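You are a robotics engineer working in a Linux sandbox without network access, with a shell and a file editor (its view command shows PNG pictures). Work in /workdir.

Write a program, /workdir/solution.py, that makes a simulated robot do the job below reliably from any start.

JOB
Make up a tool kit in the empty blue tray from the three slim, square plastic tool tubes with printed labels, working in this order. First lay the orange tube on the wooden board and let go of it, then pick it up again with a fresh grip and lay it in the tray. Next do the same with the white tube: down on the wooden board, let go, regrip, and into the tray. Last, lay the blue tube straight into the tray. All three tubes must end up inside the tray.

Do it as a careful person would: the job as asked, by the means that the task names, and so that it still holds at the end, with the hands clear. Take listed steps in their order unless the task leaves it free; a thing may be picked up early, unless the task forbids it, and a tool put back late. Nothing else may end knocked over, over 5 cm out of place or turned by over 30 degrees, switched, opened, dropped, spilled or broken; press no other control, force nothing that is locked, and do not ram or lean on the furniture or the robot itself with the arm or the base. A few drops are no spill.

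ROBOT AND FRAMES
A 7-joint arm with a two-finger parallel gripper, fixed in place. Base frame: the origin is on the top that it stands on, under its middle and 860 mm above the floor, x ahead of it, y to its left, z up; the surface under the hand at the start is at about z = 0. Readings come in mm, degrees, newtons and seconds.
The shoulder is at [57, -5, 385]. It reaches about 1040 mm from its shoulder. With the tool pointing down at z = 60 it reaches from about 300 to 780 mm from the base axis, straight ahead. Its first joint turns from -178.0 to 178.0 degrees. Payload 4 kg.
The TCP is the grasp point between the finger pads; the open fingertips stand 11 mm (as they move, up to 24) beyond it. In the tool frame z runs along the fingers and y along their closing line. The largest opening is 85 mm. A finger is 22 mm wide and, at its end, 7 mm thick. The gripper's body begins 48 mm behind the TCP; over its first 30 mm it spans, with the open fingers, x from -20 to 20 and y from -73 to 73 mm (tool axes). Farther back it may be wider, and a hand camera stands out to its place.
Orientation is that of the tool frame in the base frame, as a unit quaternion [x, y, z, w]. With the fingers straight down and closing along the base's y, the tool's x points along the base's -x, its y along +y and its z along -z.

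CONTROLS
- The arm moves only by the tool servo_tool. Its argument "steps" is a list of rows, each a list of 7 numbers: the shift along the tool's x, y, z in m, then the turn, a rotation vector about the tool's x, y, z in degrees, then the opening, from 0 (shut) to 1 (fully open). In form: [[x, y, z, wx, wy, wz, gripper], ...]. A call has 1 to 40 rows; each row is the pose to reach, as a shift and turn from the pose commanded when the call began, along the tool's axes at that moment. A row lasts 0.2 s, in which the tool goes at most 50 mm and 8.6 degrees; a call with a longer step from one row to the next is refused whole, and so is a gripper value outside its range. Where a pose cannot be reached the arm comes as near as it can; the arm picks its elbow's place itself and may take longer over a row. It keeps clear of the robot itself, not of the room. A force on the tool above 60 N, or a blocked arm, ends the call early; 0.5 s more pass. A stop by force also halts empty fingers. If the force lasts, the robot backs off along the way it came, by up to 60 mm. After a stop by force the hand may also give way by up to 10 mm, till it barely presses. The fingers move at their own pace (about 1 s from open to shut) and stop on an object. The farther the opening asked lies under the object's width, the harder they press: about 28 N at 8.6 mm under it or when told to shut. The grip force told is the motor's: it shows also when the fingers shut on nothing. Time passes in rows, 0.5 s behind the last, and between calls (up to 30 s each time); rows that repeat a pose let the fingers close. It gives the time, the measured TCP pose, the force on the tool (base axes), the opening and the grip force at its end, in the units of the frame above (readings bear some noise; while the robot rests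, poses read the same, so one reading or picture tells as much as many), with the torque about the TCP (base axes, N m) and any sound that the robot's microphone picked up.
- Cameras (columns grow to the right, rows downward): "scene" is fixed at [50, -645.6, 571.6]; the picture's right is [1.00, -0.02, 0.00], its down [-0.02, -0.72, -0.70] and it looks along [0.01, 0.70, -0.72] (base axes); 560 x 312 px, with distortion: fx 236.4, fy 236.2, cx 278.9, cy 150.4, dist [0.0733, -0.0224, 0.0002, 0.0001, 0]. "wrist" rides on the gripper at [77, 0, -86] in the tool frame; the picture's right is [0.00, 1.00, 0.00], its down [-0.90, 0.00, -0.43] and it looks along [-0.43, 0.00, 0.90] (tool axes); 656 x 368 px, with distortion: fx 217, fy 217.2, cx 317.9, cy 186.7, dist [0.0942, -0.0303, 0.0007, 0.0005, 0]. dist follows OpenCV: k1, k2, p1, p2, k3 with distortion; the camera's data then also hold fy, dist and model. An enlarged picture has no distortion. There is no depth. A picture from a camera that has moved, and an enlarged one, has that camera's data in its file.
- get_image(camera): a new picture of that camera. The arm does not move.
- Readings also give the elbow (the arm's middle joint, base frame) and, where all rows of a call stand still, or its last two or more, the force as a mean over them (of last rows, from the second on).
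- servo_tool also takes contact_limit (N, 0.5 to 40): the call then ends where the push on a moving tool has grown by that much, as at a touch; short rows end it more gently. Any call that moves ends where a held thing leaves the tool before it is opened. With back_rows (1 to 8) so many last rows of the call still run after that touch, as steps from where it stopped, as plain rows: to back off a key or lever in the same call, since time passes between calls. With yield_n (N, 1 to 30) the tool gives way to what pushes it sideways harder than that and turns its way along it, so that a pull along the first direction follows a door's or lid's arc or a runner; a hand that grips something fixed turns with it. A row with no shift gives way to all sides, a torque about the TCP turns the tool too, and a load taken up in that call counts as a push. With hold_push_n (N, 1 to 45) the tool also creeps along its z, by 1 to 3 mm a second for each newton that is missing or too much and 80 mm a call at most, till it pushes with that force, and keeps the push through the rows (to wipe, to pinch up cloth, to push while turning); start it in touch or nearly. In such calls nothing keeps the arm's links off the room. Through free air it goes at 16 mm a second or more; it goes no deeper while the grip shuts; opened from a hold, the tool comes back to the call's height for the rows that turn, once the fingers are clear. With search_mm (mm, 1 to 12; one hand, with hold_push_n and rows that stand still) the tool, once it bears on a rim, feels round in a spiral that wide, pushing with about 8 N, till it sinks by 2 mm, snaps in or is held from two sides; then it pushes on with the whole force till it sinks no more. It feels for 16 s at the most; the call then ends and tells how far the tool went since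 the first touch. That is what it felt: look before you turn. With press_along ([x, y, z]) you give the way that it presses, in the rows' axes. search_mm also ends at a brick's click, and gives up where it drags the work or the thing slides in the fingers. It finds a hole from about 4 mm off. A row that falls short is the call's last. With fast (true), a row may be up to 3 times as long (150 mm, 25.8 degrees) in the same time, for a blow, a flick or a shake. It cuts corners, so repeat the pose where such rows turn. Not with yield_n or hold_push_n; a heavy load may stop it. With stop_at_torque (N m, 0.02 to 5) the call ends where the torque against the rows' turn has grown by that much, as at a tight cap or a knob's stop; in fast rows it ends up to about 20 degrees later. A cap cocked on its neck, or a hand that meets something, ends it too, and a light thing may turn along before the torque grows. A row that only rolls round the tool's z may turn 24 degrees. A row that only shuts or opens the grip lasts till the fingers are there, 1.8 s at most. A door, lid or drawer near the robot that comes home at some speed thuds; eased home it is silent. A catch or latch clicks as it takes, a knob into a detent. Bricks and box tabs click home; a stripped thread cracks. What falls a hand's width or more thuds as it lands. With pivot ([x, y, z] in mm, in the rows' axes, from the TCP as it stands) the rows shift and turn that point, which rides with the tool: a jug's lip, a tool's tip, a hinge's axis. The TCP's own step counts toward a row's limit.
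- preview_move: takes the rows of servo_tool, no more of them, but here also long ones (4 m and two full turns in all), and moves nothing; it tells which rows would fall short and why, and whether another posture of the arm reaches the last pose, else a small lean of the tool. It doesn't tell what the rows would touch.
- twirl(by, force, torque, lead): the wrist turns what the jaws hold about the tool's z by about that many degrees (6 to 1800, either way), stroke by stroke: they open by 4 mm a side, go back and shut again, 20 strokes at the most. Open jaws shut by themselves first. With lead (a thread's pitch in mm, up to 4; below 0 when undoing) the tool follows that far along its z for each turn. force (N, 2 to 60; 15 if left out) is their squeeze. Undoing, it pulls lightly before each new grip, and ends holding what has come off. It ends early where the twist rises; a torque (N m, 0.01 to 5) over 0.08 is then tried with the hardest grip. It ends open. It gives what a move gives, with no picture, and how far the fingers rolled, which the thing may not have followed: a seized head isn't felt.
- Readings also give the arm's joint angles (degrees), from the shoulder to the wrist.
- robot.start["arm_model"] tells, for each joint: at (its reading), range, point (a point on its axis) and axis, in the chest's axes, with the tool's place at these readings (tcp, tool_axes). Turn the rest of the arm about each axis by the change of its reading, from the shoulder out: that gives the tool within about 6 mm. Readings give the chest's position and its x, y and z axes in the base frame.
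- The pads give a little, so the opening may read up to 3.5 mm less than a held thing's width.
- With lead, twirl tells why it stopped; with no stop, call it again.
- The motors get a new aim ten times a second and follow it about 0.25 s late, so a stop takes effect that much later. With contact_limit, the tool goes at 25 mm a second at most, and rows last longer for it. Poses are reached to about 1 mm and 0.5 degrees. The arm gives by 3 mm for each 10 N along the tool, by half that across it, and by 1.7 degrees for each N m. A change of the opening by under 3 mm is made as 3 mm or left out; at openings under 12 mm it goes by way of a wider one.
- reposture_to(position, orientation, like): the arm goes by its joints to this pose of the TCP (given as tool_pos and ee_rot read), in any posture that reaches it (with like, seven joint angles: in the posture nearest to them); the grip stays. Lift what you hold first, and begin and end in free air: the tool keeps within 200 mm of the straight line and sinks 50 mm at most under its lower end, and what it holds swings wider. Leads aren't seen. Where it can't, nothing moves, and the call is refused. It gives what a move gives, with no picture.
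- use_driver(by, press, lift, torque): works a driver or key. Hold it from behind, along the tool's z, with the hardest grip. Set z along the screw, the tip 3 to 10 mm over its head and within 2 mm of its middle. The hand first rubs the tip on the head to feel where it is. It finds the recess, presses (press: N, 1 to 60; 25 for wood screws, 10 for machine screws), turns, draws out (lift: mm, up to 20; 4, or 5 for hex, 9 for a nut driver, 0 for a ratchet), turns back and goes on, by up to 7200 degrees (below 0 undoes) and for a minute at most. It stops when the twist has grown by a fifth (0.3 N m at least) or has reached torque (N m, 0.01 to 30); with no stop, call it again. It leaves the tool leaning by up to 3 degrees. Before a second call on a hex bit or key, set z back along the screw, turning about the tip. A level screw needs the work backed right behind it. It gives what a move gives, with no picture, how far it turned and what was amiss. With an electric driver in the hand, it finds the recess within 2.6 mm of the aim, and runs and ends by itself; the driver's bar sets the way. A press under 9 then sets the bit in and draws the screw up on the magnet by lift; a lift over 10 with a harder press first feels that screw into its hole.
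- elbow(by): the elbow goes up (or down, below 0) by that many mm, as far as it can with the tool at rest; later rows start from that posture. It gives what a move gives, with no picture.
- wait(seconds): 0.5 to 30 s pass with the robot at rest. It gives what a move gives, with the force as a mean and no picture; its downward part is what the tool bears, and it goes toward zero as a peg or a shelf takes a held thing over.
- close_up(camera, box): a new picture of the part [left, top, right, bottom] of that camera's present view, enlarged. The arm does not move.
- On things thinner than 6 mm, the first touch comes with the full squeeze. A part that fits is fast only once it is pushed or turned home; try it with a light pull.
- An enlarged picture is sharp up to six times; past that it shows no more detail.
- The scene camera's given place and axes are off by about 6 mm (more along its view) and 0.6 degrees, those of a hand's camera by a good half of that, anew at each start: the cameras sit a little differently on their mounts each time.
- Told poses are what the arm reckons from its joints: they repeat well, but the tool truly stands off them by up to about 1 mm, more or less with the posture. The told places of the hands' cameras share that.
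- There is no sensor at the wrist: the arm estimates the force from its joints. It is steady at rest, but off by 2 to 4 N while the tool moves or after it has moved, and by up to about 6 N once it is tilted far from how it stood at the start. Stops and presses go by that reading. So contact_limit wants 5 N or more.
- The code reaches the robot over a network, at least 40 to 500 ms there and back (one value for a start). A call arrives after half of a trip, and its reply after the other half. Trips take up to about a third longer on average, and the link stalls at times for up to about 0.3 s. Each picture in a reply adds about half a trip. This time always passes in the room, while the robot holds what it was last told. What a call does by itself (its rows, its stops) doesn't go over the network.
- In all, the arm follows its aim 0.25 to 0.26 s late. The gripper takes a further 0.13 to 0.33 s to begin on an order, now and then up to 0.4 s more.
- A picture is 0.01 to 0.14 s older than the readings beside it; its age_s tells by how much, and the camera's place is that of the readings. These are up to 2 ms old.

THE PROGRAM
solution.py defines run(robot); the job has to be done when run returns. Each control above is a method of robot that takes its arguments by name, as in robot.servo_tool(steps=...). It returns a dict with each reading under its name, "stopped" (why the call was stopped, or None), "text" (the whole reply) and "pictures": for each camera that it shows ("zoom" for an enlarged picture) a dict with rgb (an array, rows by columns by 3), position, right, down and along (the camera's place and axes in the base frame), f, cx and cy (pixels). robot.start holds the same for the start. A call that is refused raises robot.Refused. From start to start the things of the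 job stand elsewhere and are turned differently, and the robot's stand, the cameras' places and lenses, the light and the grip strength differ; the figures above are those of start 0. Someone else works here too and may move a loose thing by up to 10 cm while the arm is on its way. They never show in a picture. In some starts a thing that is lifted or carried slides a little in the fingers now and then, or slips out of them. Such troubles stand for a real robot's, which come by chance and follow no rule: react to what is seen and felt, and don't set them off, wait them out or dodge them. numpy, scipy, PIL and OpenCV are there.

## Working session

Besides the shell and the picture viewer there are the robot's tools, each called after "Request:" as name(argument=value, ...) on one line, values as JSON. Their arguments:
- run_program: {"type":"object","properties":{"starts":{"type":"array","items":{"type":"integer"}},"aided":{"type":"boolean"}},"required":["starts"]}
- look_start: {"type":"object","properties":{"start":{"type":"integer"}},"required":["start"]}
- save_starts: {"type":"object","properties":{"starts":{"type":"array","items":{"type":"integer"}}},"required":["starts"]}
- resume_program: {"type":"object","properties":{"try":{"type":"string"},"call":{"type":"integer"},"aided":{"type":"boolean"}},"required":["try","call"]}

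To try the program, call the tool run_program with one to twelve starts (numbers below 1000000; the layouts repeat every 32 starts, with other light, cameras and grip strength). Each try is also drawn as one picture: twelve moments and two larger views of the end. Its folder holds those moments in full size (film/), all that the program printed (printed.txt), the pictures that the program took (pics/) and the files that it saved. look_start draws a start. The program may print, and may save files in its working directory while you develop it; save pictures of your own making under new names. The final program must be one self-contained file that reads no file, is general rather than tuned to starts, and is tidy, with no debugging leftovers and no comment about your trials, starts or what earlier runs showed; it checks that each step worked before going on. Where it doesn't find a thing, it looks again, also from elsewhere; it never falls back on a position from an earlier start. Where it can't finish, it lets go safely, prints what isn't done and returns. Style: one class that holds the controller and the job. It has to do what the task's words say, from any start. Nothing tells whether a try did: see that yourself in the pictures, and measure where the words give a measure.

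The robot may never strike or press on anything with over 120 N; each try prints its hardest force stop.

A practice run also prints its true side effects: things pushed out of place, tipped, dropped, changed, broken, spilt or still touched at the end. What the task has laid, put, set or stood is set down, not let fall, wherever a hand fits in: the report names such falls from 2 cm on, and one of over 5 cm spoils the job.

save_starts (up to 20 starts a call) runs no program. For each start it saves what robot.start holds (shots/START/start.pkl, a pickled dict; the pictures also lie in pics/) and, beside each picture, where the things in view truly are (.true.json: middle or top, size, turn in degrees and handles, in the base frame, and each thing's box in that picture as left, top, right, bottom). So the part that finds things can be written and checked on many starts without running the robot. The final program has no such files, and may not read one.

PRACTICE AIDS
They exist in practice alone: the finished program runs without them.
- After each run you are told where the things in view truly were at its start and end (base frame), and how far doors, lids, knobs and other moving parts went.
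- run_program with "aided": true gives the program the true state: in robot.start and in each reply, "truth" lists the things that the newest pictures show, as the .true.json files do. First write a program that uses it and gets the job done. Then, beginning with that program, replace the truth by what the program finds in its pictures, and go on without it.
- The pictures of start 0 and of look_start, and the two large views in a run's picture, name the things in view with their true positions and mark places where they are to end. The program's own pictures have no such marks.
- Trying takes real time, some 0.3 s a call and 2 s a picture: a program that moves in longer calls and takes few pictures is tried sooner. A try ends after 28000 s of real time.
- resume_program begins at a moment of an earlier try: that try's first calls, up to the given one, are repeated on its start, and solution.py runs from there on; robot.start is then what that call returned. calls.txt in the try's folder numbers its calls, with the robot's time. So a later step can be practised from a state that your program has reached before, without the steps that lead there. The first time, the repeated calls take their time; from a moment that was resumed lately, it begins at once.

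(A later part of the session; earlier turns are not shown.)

View /workdir/dev/m_scene0.png

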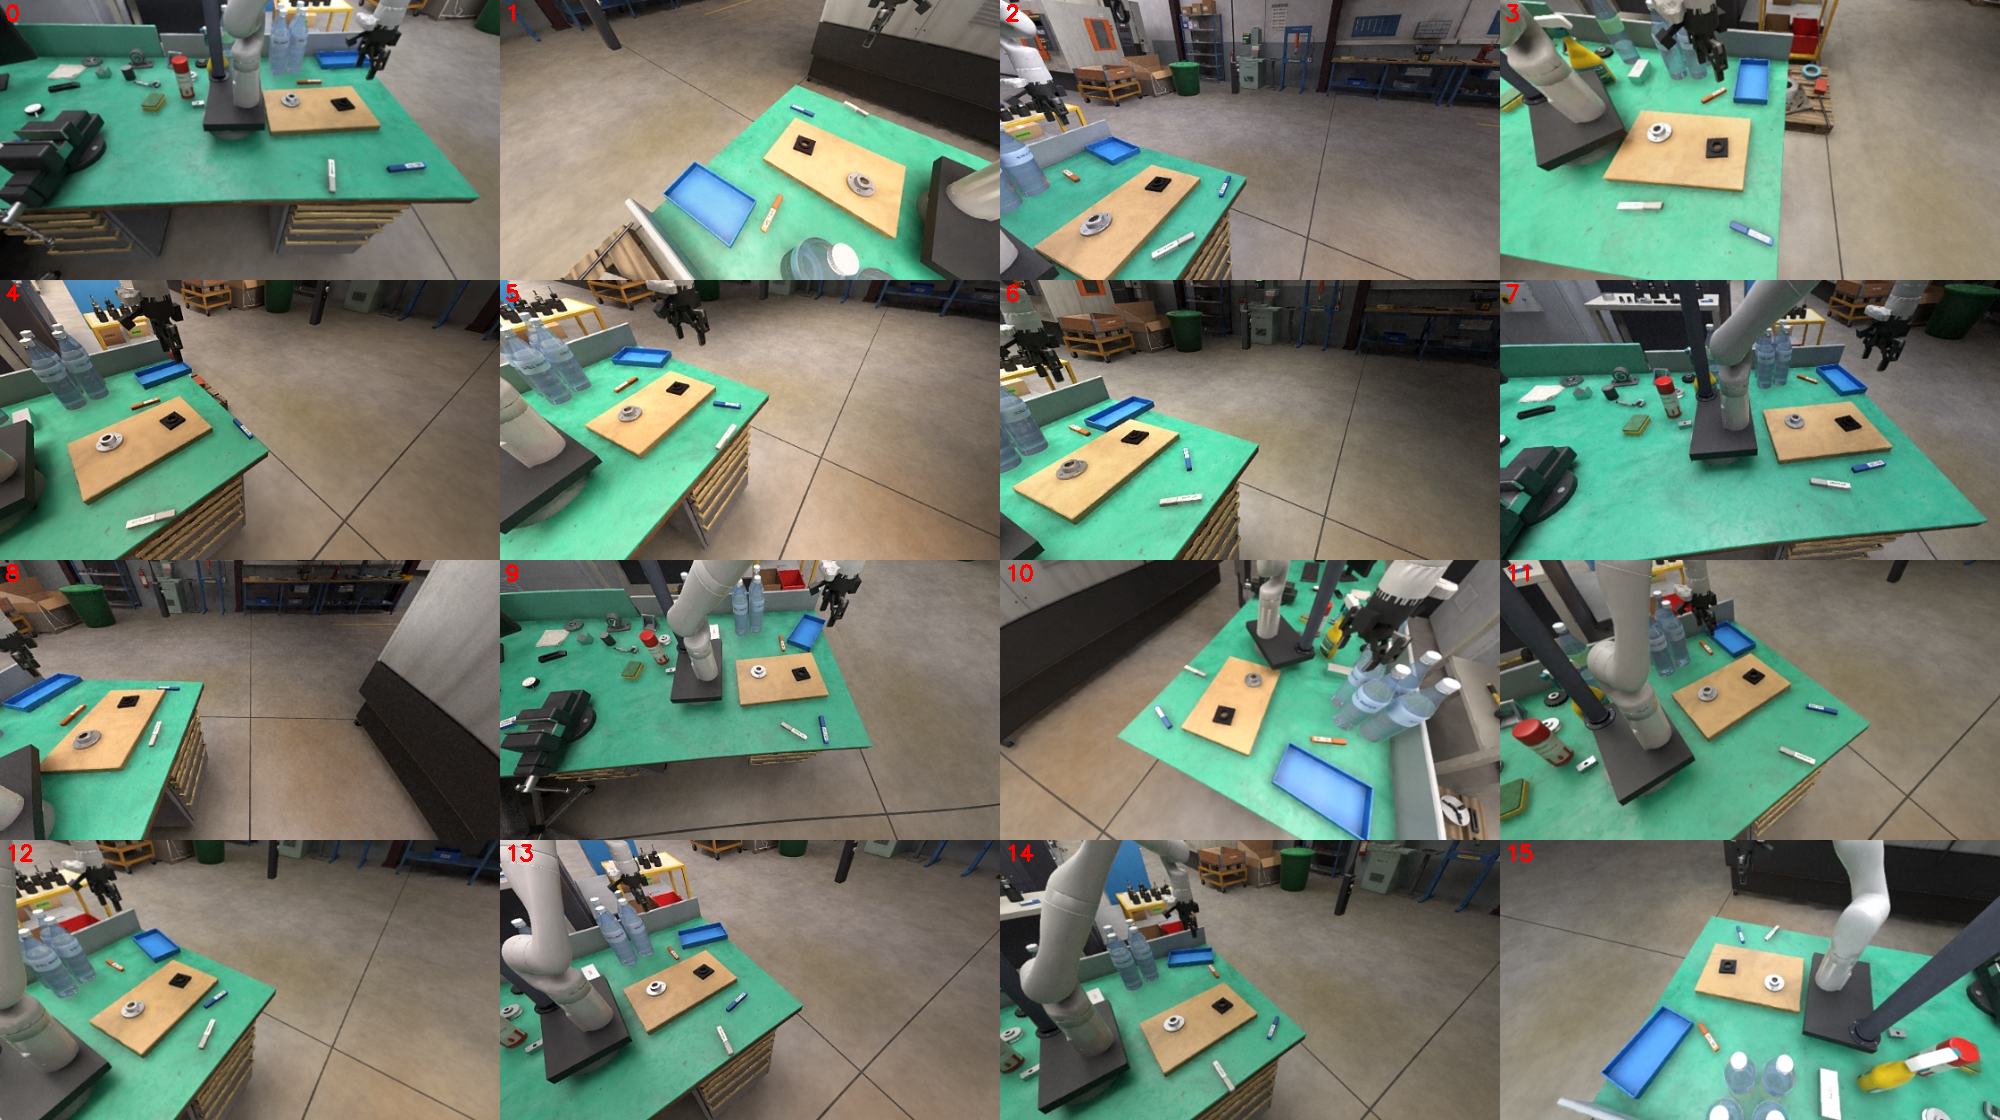

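View /workdir/dev/m_wrist0.png

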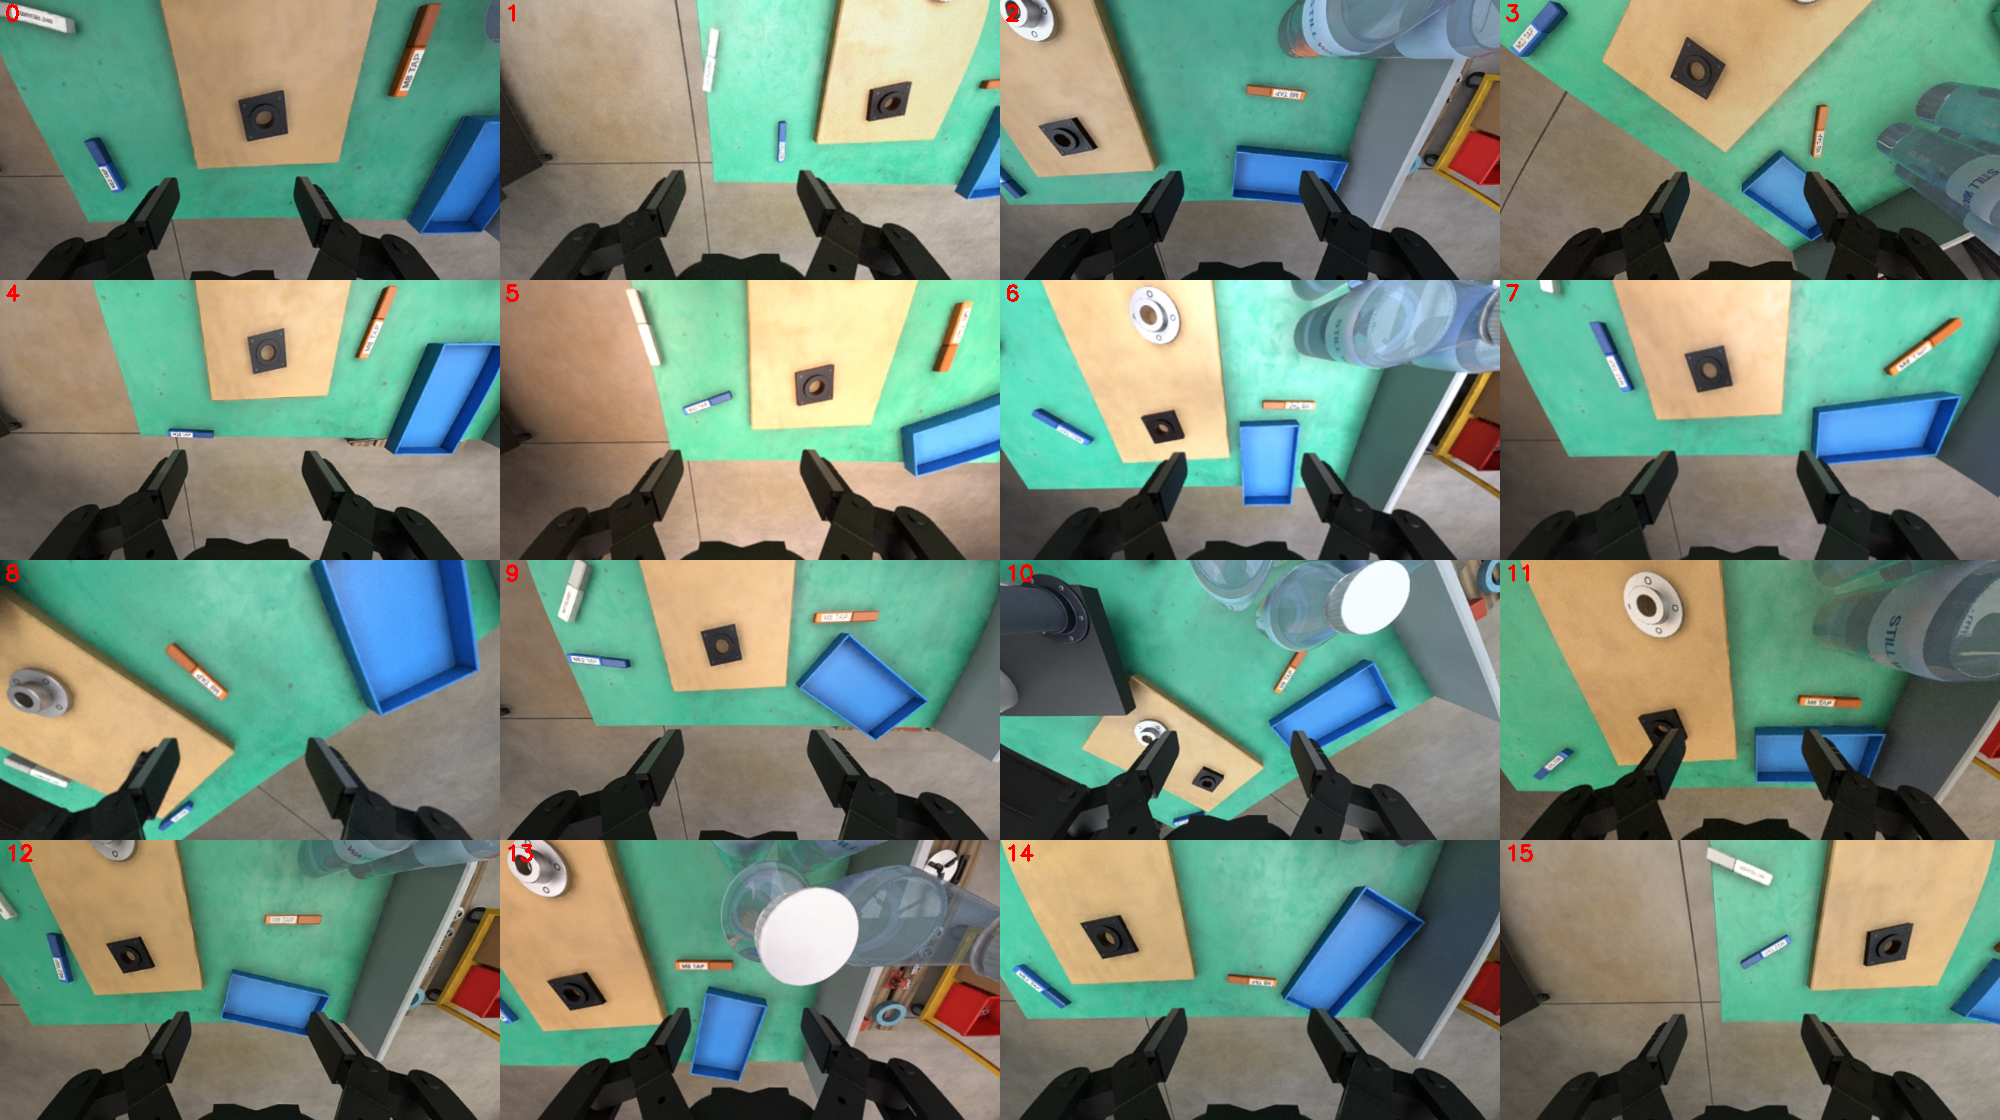

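View /workdir/dev/m_scene1.png

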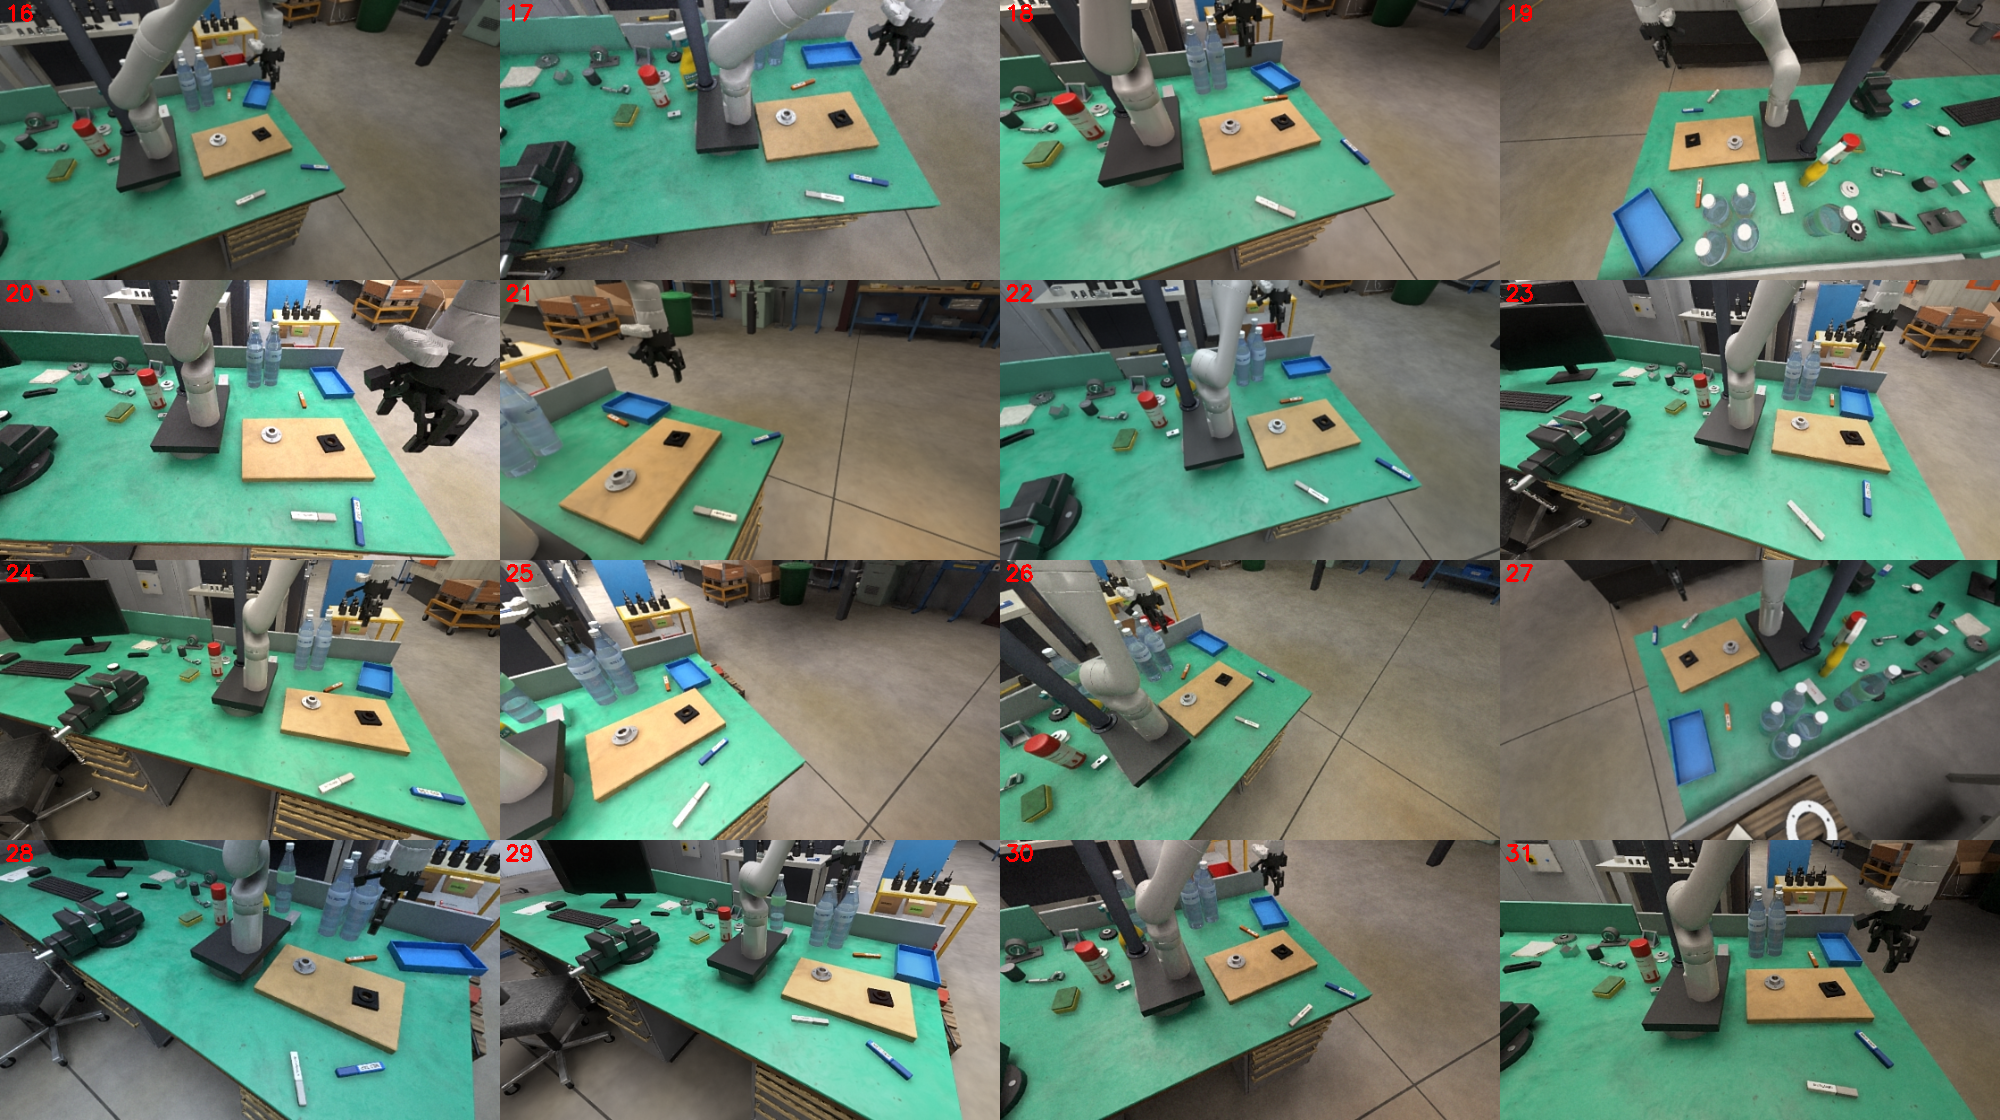

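View /workdir/dev/m_wrist1.png

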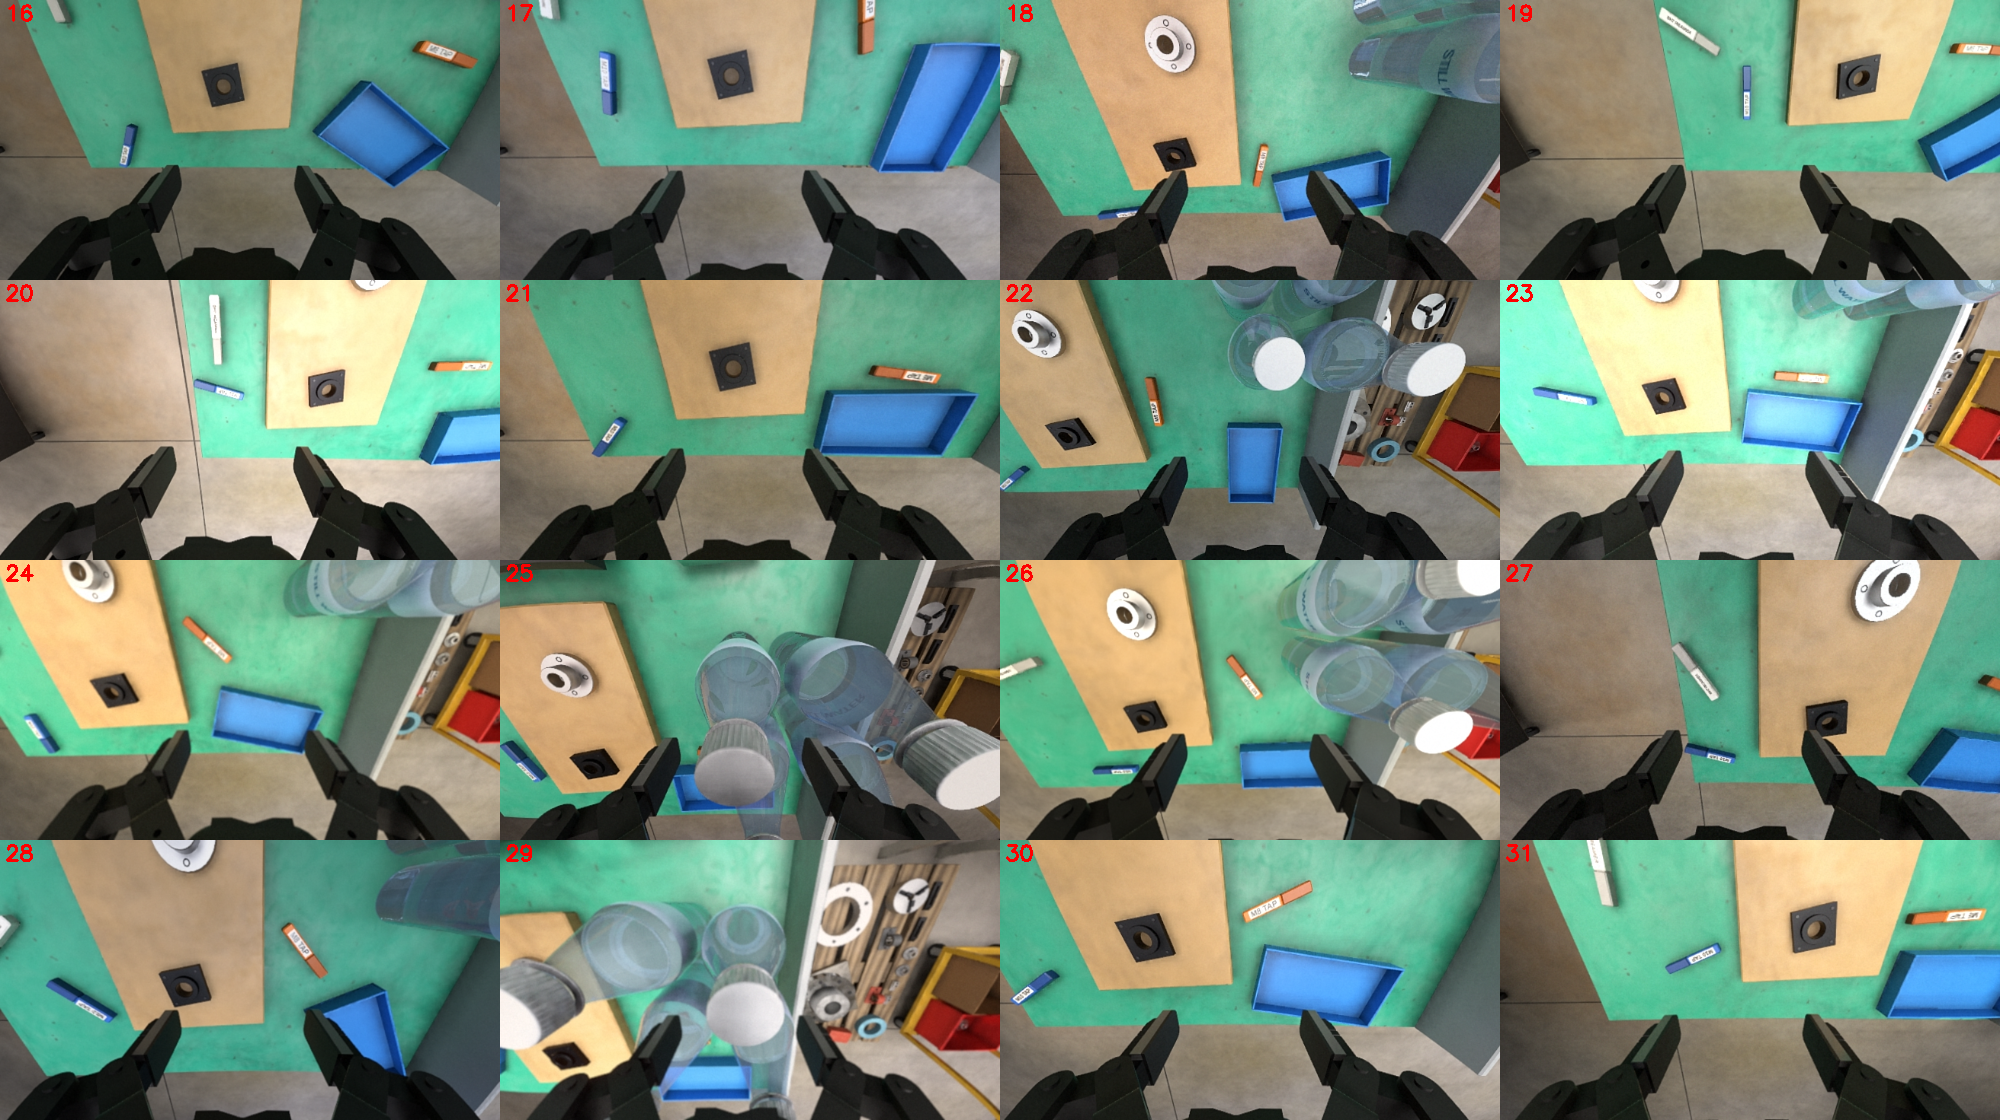

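```bash
cd /workdir; cat > solution.py <<'E'
import numpy as np, pickle, time
from scipy.spatial.transform import Rotation as Rot

def down(yaw):
    c,s=np.cos(np.radians(yaw)),np.sin(np.radians(yaw))
    return np.array([[c,s,0],[s,-c,0],[0,0,-1.]])
class P:
    def __init__(s,r): s.r=r; s.st=r.start; s.g=1.0; s.log=[]
    def pose(s): return np.array(s.st['tool_pos']),Rot.from_quat(s.st['ee_rot']).as_matrix()
    def go(s,p,turn=0,g=None):
        p0,R0=s.pose(); g=s.g if g is None else g; s.g=g
        d=np.array(p)-p0
        n=int(max(1,np.ceil(np.linalg.norm(d)/40),np.ceil(abs(turn)/8)))
        rows=[[*(R0.T@d*k/n/1000),0,0,-turn*k/n,g] for k in range(1,n+1)]
        rows=[[float(v) for v in r] for r in rows]
        s.st=s.r.servo_tool(steps=rows+[rows[-1]])
        print(s.st['text'],list(s.st.keys()),list(s.st['pictures']));print()
    def zoom(s,cam,box,tag):
        z=s.r.close_up(camera=cam,box=box); p=z['pictures']['zoom']
        print(tag,z['text'][:300],{k:(v.shape if k=='rgb' else v) for k,v in p.items()})
        s.log.append((tag,p,dict((k,v) for k,v in s.st.items() if k!='pictures')))
    def hand(s,tag):
        c=s.r.start['pictures']['scene']; p,_=s.pose(); d=p+[0,0,80]-c['position']
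        z=d@c['along']; u=c['cx']+c['f']*(d@c['right'])/z; v=c['cy']+c['f']*(d@c['down'])/z
        h=c['f']*200/z
        s.zoom('scene',[int(max(0,u-h)),int(max(0,v-h)),int(min(560,u+h)),int(min(312,v+h))],tag)
def run(robot):
    s=P(robot)
    s.go([380,-150,200])
    s.hand('a')
    s.go([380,-150,200],turn=-90)
    s.hand('b')
    s.go([380,-150,200],g=0.4)
    s.hand('c')
    s.go([380,-150,200],g=0.21)
    s.hand('d')
    s.go([380,-150,200],turn=-90)
    s.hand('e')
    s.go([500,0,400],g=1)
    s.zoom('wrist',[0,0,656,368],'full')
    s.zoom('wrist',[200,0,456,144],'part')
    s.zoom('wrist',[0,0,328,368],'half')
    print(robot.preview_move(steps=[[0.3,0,0.35,0,0,0,1]]))
    print(robot.elbow(by=100)['text'])
    pickle.dump(s.log,open('log.pkl','wb'))
E
```

```text
(no output)
```

Request:
run_program(starts=[20])

```text
start 20: the program ran to its end; ended at 15 s after 16 calls; force stops 0; side effects: none; picture: runs/004_start20/film.png
truly, at the start (base frame, mm): tool tube middle [467.0, 243.0, 9.0], turned -88.0 degrees; wooden board top [400.0, -45.0, 30.0], turned 0.0 degrees; blue parts tray top [637.0, 395.0, 4.0], turned -175.0 degrees; tool tube middle [400.0, -285.0, 9.0], turned 0.0 degrees; tool tube middle [518.0, -286.0, 9.0], turned -106.0 degrees; anodised end cover middle [510.0, -45.0, 41.0], turned 12.0 degrees; wooden board middle [400.0, -45.0, 15.0], turned 3.0 degrees; steel flange middle [300.0, -15.0, 46.0], turned 0.0 degrees
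truly, at the end (base frame, mm): tool tube middle [467.0, 243.0, 9.0], turned -88.0 degrees; wooden board top [400.0, -45.0, 30.0], turned 0.0 degrees; tool tube middle [400.0, -285.0, 9.0], turned 0.0 degrees; tool tube middle [518.0, -286.0, 9.0], turned -106.0 degrees; wooden board middle [400.0, -45.0, 15.0], turned 3.0 degrees; steel flange middle [300.0, -15.0, 46.0], turned 0.0 degrees; anodised end cover middle [510.0, -45.0, 41.0], turned 12.0 degrees; workbench end cabinet second drawer middle [430.0, -91.0, -222.0], slid to 0.0 (shut 0.0, open 410.0)
truly, parts that move: workbench end cabinet second drawer slides from 0 (shut) to 410 (open) mm: 0 at the start, 0 to 0 on the way, 0 at the end
378.9, -148.0, 204.1]
ee_rot: [0.785, 0.62, 0.004, 0.001]
ft_force: [-0.1, 1.5, -0.4]
torque: [-0.15, 0.0, -0.03]
opening: 84.8
grip_force: 0.0
joint angles: [18.6, 90.4, 122.3, 122.7, -72.0, 117.4, -175.2]
elbow: [464.0, 120.0, 376.1]
out of reach, approached as far as the arm can: row 1 (row 1: joint 6, 7 at its end (1 is at the shoulder); short by 36.0 mm and 0.0 degrees)
joints allow a turn about the tool's z of: [0.0, -360.0]
chest position: [-0.0, -0.0, 384.8]
chest axes: [[1.0, 0.0, 0.0], [0.0, 1.0, 0.0], [0.0, 0.0, 1.0]] ['stopped', 'text', 'time', 'tool_pos', 'ee_rot', 'ft_force', 'torque', 'opening', 'grip_force', 'joint angles', 'elbow', 'out of reach, approached as far as the arm can', "joints allow a turn about the tool's z of", 'chest position', 'chest axes', 'pictures'] []

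full 1.01 times; it has an f, cx and cy of its own {'position': array([397.3, -73.8, 291.5]), 'right': array([ 0.9729, -0.2312,  0.0074]), 'down': array([-0.2124, -0.8801,  0.4246]), 'along': array([-0.0916, -0.4147, -0.9053]), 'f': 218.3, 'cx': 311.2, 'cy': 191.4, 'age_s': 0.046, 'rgb': (373, 656, 3)}
part 2.64 times; it has an f, cx and cy of its own {'position': array([397.3, -73.7, 291.5]), 'right': array([ 0.9729, -0.2312,  0.0074]), 'down': array([-0.2124, -0.8801,  0.4246]), 'along': array([-0.0916, -0.4146, -0.9053]), 'f': 573.0, 'cx': 303.5, 'cy': 475.9, 'age_s': 0.04, 'rgb': (373, 656, 3)}
half 1.05 times; it has an f, cx and cy of its own {'position': array([397.3, -73.8, 291.5]), 'right': array([ 0.9729, -0.2312,  0.0074]), 'down': array([-0.2124, -0.8801,  0.4246]), 'along': array([-0.0916, -0.4146, -0.9053]), 'f': 227.3, 'cx': 407.4, 'cy': 190.4, 'age_s': 0.044, 'rgb': (373, 656, 3)}
{'stopped': None, 'text': 'would fall short: row 1 (row 1: joint 6, 7 at its end (1 is at the shoulder); short by 450.0 mm and 0.0 degrees; another posture of the arm reaches the last pose)', 'would fall short': 'row 1 (row 1: joint 6, 7 at its end (1 is at the shoulder); short by 450.0 mm and 0.0 degrees; another posture of the arm reaches the last pose)', 'pictures': {}}
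time: 14.8
tool_pos: [378.9, -148.0, 204.1]
ee_rot: [0.785, 0.62, 0.004, 0.001]
ft_force: [-0.2, 1.4, -0.6]
torque: [-0.14, 0.01, -0.04]
opening: 85.3
grip_force: 0.0
joint angles: [18.6, 90.4, 122.3, 122.7, -72.0, 117.4, -175.2]
elbow: [464.0, 120.0, 376.1]
out of reach, approached as far as the arm can: row 1
chest position: [-0.0, -0.0, 384.8]
chest axes: [[1.0, 0.0, 0.0], [0.0, 1.0, 0.0], [0.0, 0.0, 1.0]]
```

```bash
cd /workdir; ls runs/004_start20 runs/004_start20/pics; cat runs/004_start20/calls.txt | cut -c1-150; grep -E "joint angles|^elbow|turn about|^time" runs/004_start20/printed.txt | head -24; python3 -c "
import pickle,cv2,numpy as np
L=pickle.load(open('runs/004_start20/log.pkl','rb'))
ims=[cv2.resize(p['rgb'][...,::-1],(640,364)) for t,p,s in L[:6]]
print([p['rgb'].shape for t,p,s in L])
cv2.imwrite('dev/v.png',np.vstack([np.hstack(ims[:3]),np.hstack(ims[3:6])]))
"
```

```text
runs/004_start20:
calls.txt
film
film.png
log.pkl
pics
printed.txt
solution.py

runs/004_start20/pics:
000_scene.json
000_scene.png
000_wrist.json
000_wrist.png
002_zoom.json
002_zoom.png
005_zoom.json
005_zoom.png
007_zoom.json
007_zoom.png
009_zoom.json
009_zoom.png
012_zoom.json
012_zoom.png
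014_zoom.json
014_zoom.png
015_zoom.json
015_zoom.png
016_zoom.json
016_zoom.png
1 1.8 s servo_tool
2 2.0 s close_up
3 5.5 s servo_tool
4 5.6 s close_up
5 7.6 s servo_tool
6 7.8 s close_up
7 9.3 s servo_tool
8 9.5 s close_up
9 11.3 s servo_tool
10 11.4 s close_up
11 12.9 s servo_tool
12 13.1 s close_up
13 13.3 s close_up
14 13.6 s close_up
15 13.9 s preview_move
16 14.8 s elbow
time: 1.8
joint angles: [-7.2, 25.3, 24.1, 121.6, -17.1, 36.3, -136.8]
elbow: [240.2, -29.1, 764.1]
joints allow a turn about the tool's z of: [90.0, -360.0]
chest axes: [[1.0, 0.0, 0.0], [0.0, 1.0, 0.0], [0.0, 0.0, 1.0]] ['stopped', 'text', 'time', 'tool_pos', 'ee_rot', 'ft_force', 'torque', 'opening', 'grip_force', 'joint angles', 'elbow', "joints allow a turn about the tool's z of", 'chest position', 'chest axes', 'pictures'] []
time: 5.5
joint angles: [26.7, 62.9, 95.1, 122.4, -64.3, 79.6, -175.6]
elbow: [402.9, 159.1, 571.1]
joints allow a turn about the tool's z of: [0.0, -360.0]
chest axes: [[1.0, 0.0, 0.0], [0.0, 1.0, 0.0], [0.0, 0.0, 1.0]] ['stopped', 'text', 'time', 'tool_pos', 'ee_rot', 'ft_force', 'torque', 'opening', 'grip_force', 'joint angles', 'elbow', "joints allow a turn about the tool's z of", 'chest position', 'chest axes', 'pictures'] []
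time: 7.6
joint angles: [26.6, 62.7, 95.0, 122.6, -64.2, 79.5, -175.4]
elbow: [402.0, 158.0, 572.0]
joints allow a turn about the tool's z of: [0.0, -360.0]
chest axes: [[1.0, 0.0, 0.0], [0.0, 1.0, 0.0], [0.0, 0.0, 1.0]] ['stopped', 'text', 'time', 'tool_pos', 'ee_rot', 'ft_force', 'torque', 'opening', 'grip_force', 'joint angles', 'elbow', "joints allow a turn about the tool's z of", 'chest position', 'chest axes', 'pictures'] []
time: 9.3
joint angles: [26.6, 62.7, 95.0, 122.6, -64.2, 79.5, -175.4]
elbow: [403.0, 158.1, 572.2]
joints allow a turn about the tool's z of: [0.0, -360.0]
chest axes: [[1.0, 0.0, 0.0], [0.0, 1.0, 0.0], [0.0, 0.0, 1.0]] ['stopped', 'text', 'time', 'tool_pos', 'ee_rot', 'ft_force', 'torque', 'opening', 'grip_force', 'joint angles', 'elbow', "joints allow a turn about the tool's z of", 'chest position', 'chest axes', 'pictures'] []
time: 11.3
joint angles: [18.3, 91.2, 122.0, 122.5, -72.4, 117.5, -175.6]
elbow: [464.0, 116.9, 370.0]
joints allow a turn about the tool's z of: [0.0, -360.0]
[(312, 560, 3), (312, 560, 3), (312, 560, 3), (312, 560, 3), (312, 560, 3), (373, 656, 3), (373, 656, 3), (373, 656, 3)]
```

View /workdir/dev/v.png

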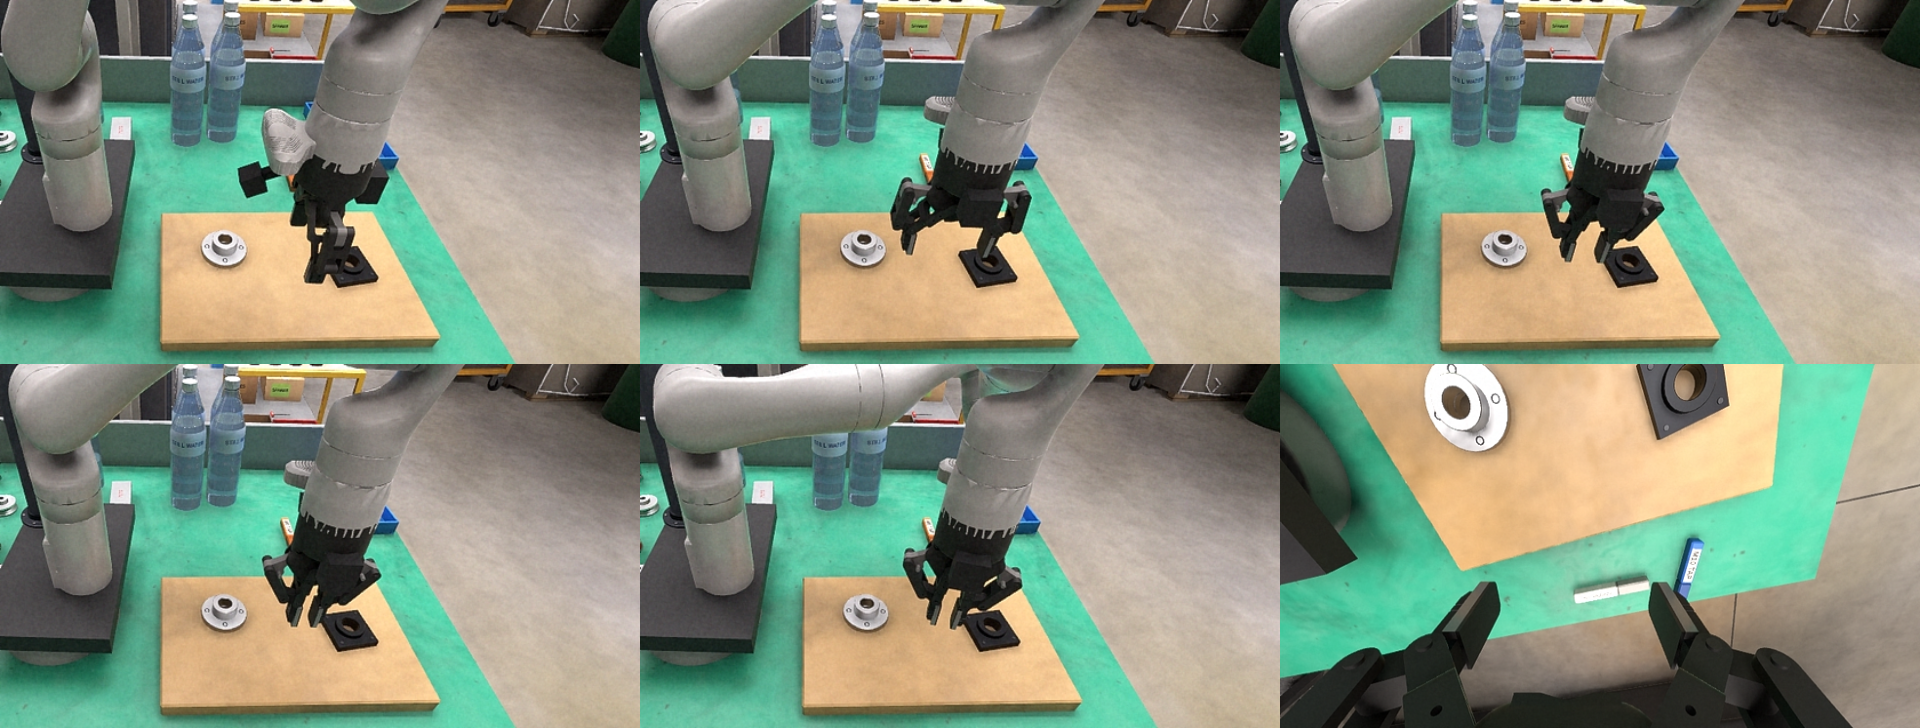

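View /workdir/runs/004_start20/film.png

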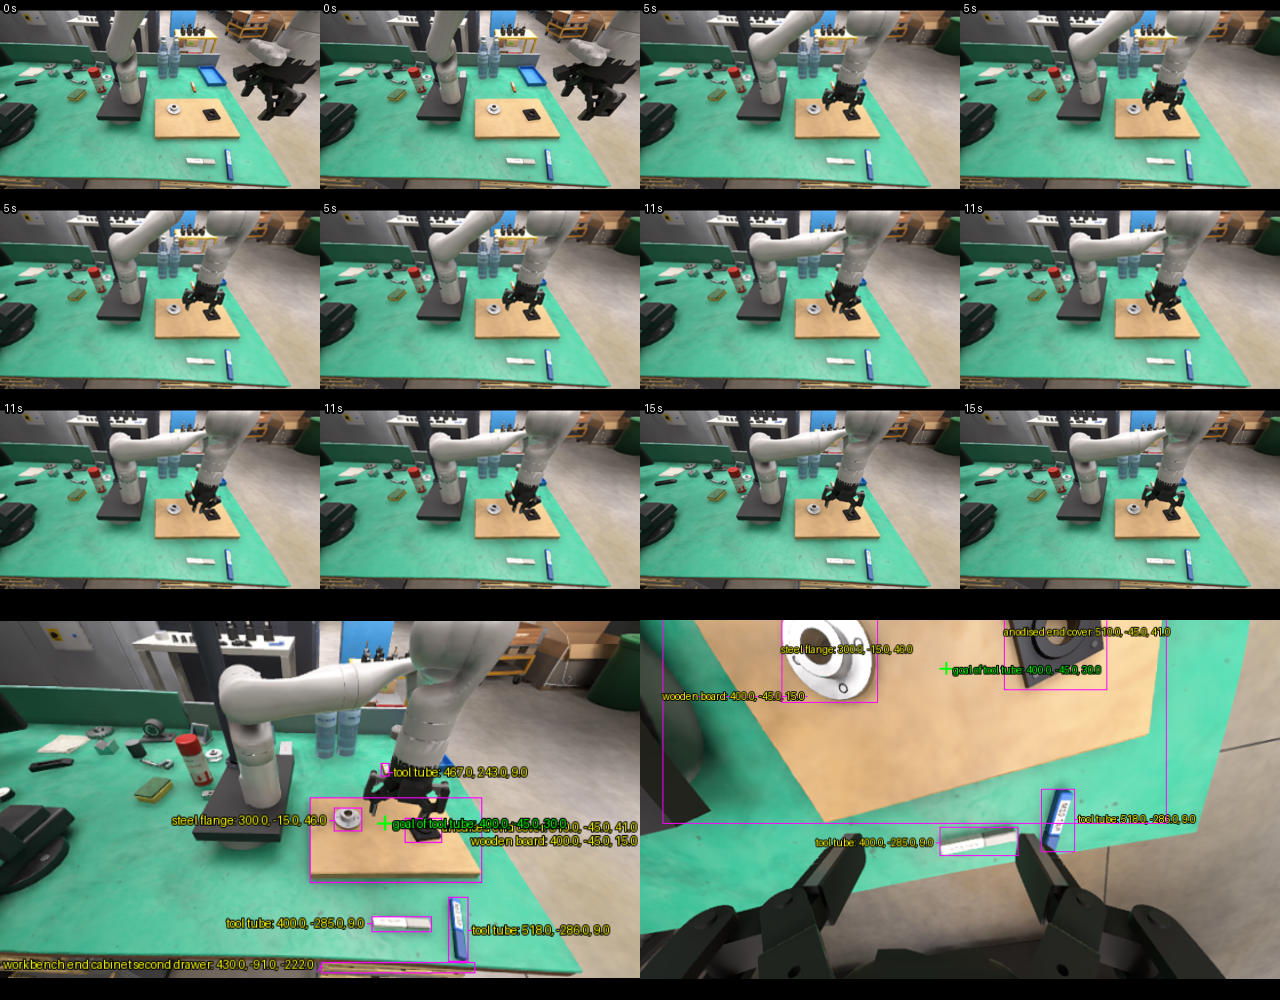

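```bash
cd /workdir; cat > dev/geo.py <<'E'
import pickle,numpy as np,cv2
def project(c,P):
    d=np.asarray(P,float)-c['position']; z=d@c['along']; zz=np.maximum(z,1e-3)
    x=d@c['right']/zz; y=d@c['down']/zz
    r2=x*x+y*y
    ok=(z>1)&(r2<3.2)
    if 'dist' in c:
        k1,k2,p1,p2,k3=c['dist']; k=1+k1*r2+k2*r2*r2+k3*r2**3
        x,y=x*k+2*p1*x*y+p2*(r2+2*x*x),y*k+p1*(r2+2*y*y)+2*p2*x*y
    u=c['cx']+c['f']*x; v=c['cy']+c.get('fy',c['f'])*y
    return np.where(ok,u,-1e4),np.where(ok,v,-1e4)
def ortho(c,z,x0,x1,y0,y1,s):
    X,Y=np.meshgrid(np.arange(x0,x1,s),np.arange(y1,y0,-s))
    u,v=project(c,np.stack([X,Y,np.full_like(X,z,dtype=float)],-1))
    return cv2.remap(c['rgb'],u.astype('f4'),v.astype('f4'),cv2.INTER_LINEAR)
E
cat > dev/t1.py <<'E'
import sys; sys.path.insert(0,'dev')
from geo import *
for s in (22,25,29,6,12,23,14):
    c=pickle.load(open(f'shots/{s}/start.pkl','rb'))['pictures']['wrist']
    o=ortho(c,0,640,660,400,900,2).mean(1)[::-1]
    g=np.abs(o[2:]-o[:-2]).sum(1)
    ys=[400+2*(i+2) for i in range(1,len(g)-1) if g[i]>35 and g[i]>=g[i-1] and g[i]>g[i+1]]
    print(s,c['position'],[(y,o[(y-400)//2+2].round().astype(int).tolist()) for y in ys][:7])
ims=[]
for s,cam in((19,'scene'),(22,'wrist'),(0,'scene')):
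    c=pickle.load(open(f'shots/{s}/start.pkl','rb'))['pictures'][cam]
    o=ortho(c,0,-300,900,-500,900,2.5).copy()
    for x in range(-200,900,200): cv2.line(o,((x+300)*2//5,0),((x+300)*2//5,999),(255,255,0),1)
    for y in range(-400,900,200): cv2.line(o,(0,(900-y)*2//5),(999,(900-y)*2//5),(255,255,0),1)
    ims.append(o[...,::-1])
cv2.imwrite('dev/v.png',np.hstack(ims))
E
python3 dev/t1.py
```

```text
22 [313.9 378.5 398.5] [(474, [12, 64, 134]), (482, [50, 115, 127]), (488, [56, 119, 98]), (550, [25, 35, 36]), (586, [60, 64, 66]), (608, [28, 32, 32]), (622, [61, 70, 72])]
25 [175.7 385.  344.6] [(476, [82, 119, 140]), (482, [79, 120, 120]), (606, [25, 27, 25]), (690, [29, 28, 26]), (772, [64, 69, 72]), (780, [95, 104, 111]), (784, [97, 107, 116])]
29 [192.1 472.5 345.2] [(472, [88, 132, 208]), (500, [91, 143, 147]), (596, [150, 168, 183]), (610, [241, 238, 236]), (620, [202, 189, 172]), (674, [34, 42, 44]), (820, [77, 73, 67])]
6 [336.7 263.  375.4] [(408, [105, 214, 225]), (428, [34, 46, 46]), (468, [82, 86, 88]), (488, [44, 58, 56]), (510, [107, 220, 192]), (522, [90, 190, 164]), (556, [52, 77, 74])]
12 [400.1 261.4 408. ] [(478, [8, 45, 96]), (500, [65, 143, 144]), (506, [66, 152, 120]), (698, [152, 153, 149]), (708, [182, 185, 179]), (722, [49, 72, 78]), (734, [117, 158, 168])]
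23 [394.6 270.5 407.6] [(520, [67, 116, 184]), (530, [15, 60, 133]), (552, [48, 109, 136]), (558, [43, 62, 61]), (694, [208, 212, 213]), (704, [253, 254, 254]), (718, [73, 99, 107])]
14 [437.4 219.  380. ] [(476, [7, 44, 102]), (506, [63, 139, 163]), (564, [42, 56, 56]), (736, [134, 141, 144]), (748, [160, 168, 172]), (762, [86, 24, 10]), (852, [26, 5, 4])]
```

View /workdir/dev/v.png

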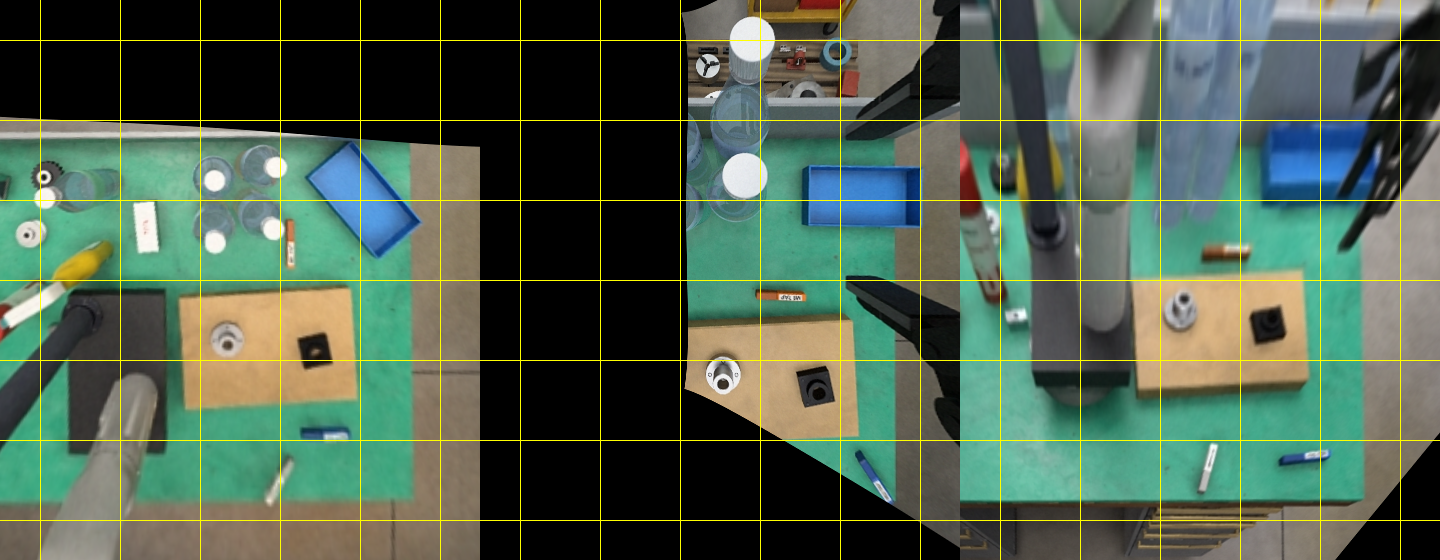

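```bash
cd /workdir; python3 - <<'E'
import json
for s in (2,10):
  for t in json.load(open(f'shots/{s}/pics/000_wrist.true.json'))['things']:
    if t['name'] in('parts tray',) or 'alumin' in t['name']: print(t)
E
cat > dev/t2.py <<'E'
import sys; sys.path.insert(0,'dev')
from geo import *
from scipy.spatial.transform import Rotation as Rot
import itertools
def tip(w): return 11+np.sqrt(57.5**2-(w/2-5.5)**2)-44
def boxes(w):
    t=tip(w);h=w/2
    B=[]
    for s in(1,-1):
        B+= [((-11,11),(s*h,s*(h+7.5)),(t-37,t)),((-14,14),(s*h,s*(h+31)),(t-57,t-40)),((-18,18),(0,s*66),(-92,-62))]
    B+=[((60,102),(-16,16),(-120,-78)),((-68,0),(-20,20),(-122,-80)),((0,78),(-46,46),(-180,-142))]
    return B
L=pickle.load(open('runs/004_start20/log.pkl','rb'))
ims=[]
for tag,p,st in [L[0],L[1],L[3]]:
    R=Rot.from_quat(st['ee_rot']).as_matrix();o=np.array(st['tool_pos'])
    K=3
    im=cv2.resize(p['rgb'][...,::-1],None,fx=K,fy=K,interpolation=cv2.INTER_CUBIC)
    im=(255*(im/255.)**0.6).astype('u1')
    for b in boxes(st['opening']):
        C=np.array(list(itertools.product(*b)),float); u,v=project(p,o+C@R.T)
        for i in range(8):
            for k in(1,2,4):
                if not i&k: cv2.line(im,(int(u[i]*K+1),int(v[i]*K+1)),(int(u[i|k]*K+1),int(v[i|k]*K+1)),(0,0,255),1)
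    for z in(-140,-200,-260):
        a=np.linspace(0,6.3,40);u,v=project(p,o+np.c_[47*np.cos(a),47*np.sin(a),a*0+z]@R.T)
        cv2.polylines(im,[np.int32(np.c_[u,v]*K)],False,(255,0,0),1)
    ims.append(im[100:800,560:1160])
cv2.imwrite('dev/v.png',np.hstack(ims))
E
python3 dev/t2.py
```

```text
{'name': 'parts tray', 'centre': [581.0, 404.0, 18.0], 'size': [140.0, 260.0, 35.0], 'yaw': 174.0, 'tilt': 0, 'foot_top_z': [0.0, 35.0], 'box': [303, 191, 459, 270]}
{'name': 'aluminium block', 'centre': [-198.0, 297.0, 20.0], 'size': [120.0, 50.0, 40.0], 'yaw': 140.0, 'tilt': 0, 'foot_top_z': [0.0, 40.0], 'box': [142, -50, 225, 6]}
{'name': 'parts tray', 'centre': [167.0, 660.0, 18.0], 'size': [140.0, 260.0, 35.0], 'yaw': 39.0, 'tilt': 0, 'foot_top_z': [0.0, 35.0], 'box': [353, 129, 523, 252]}
```

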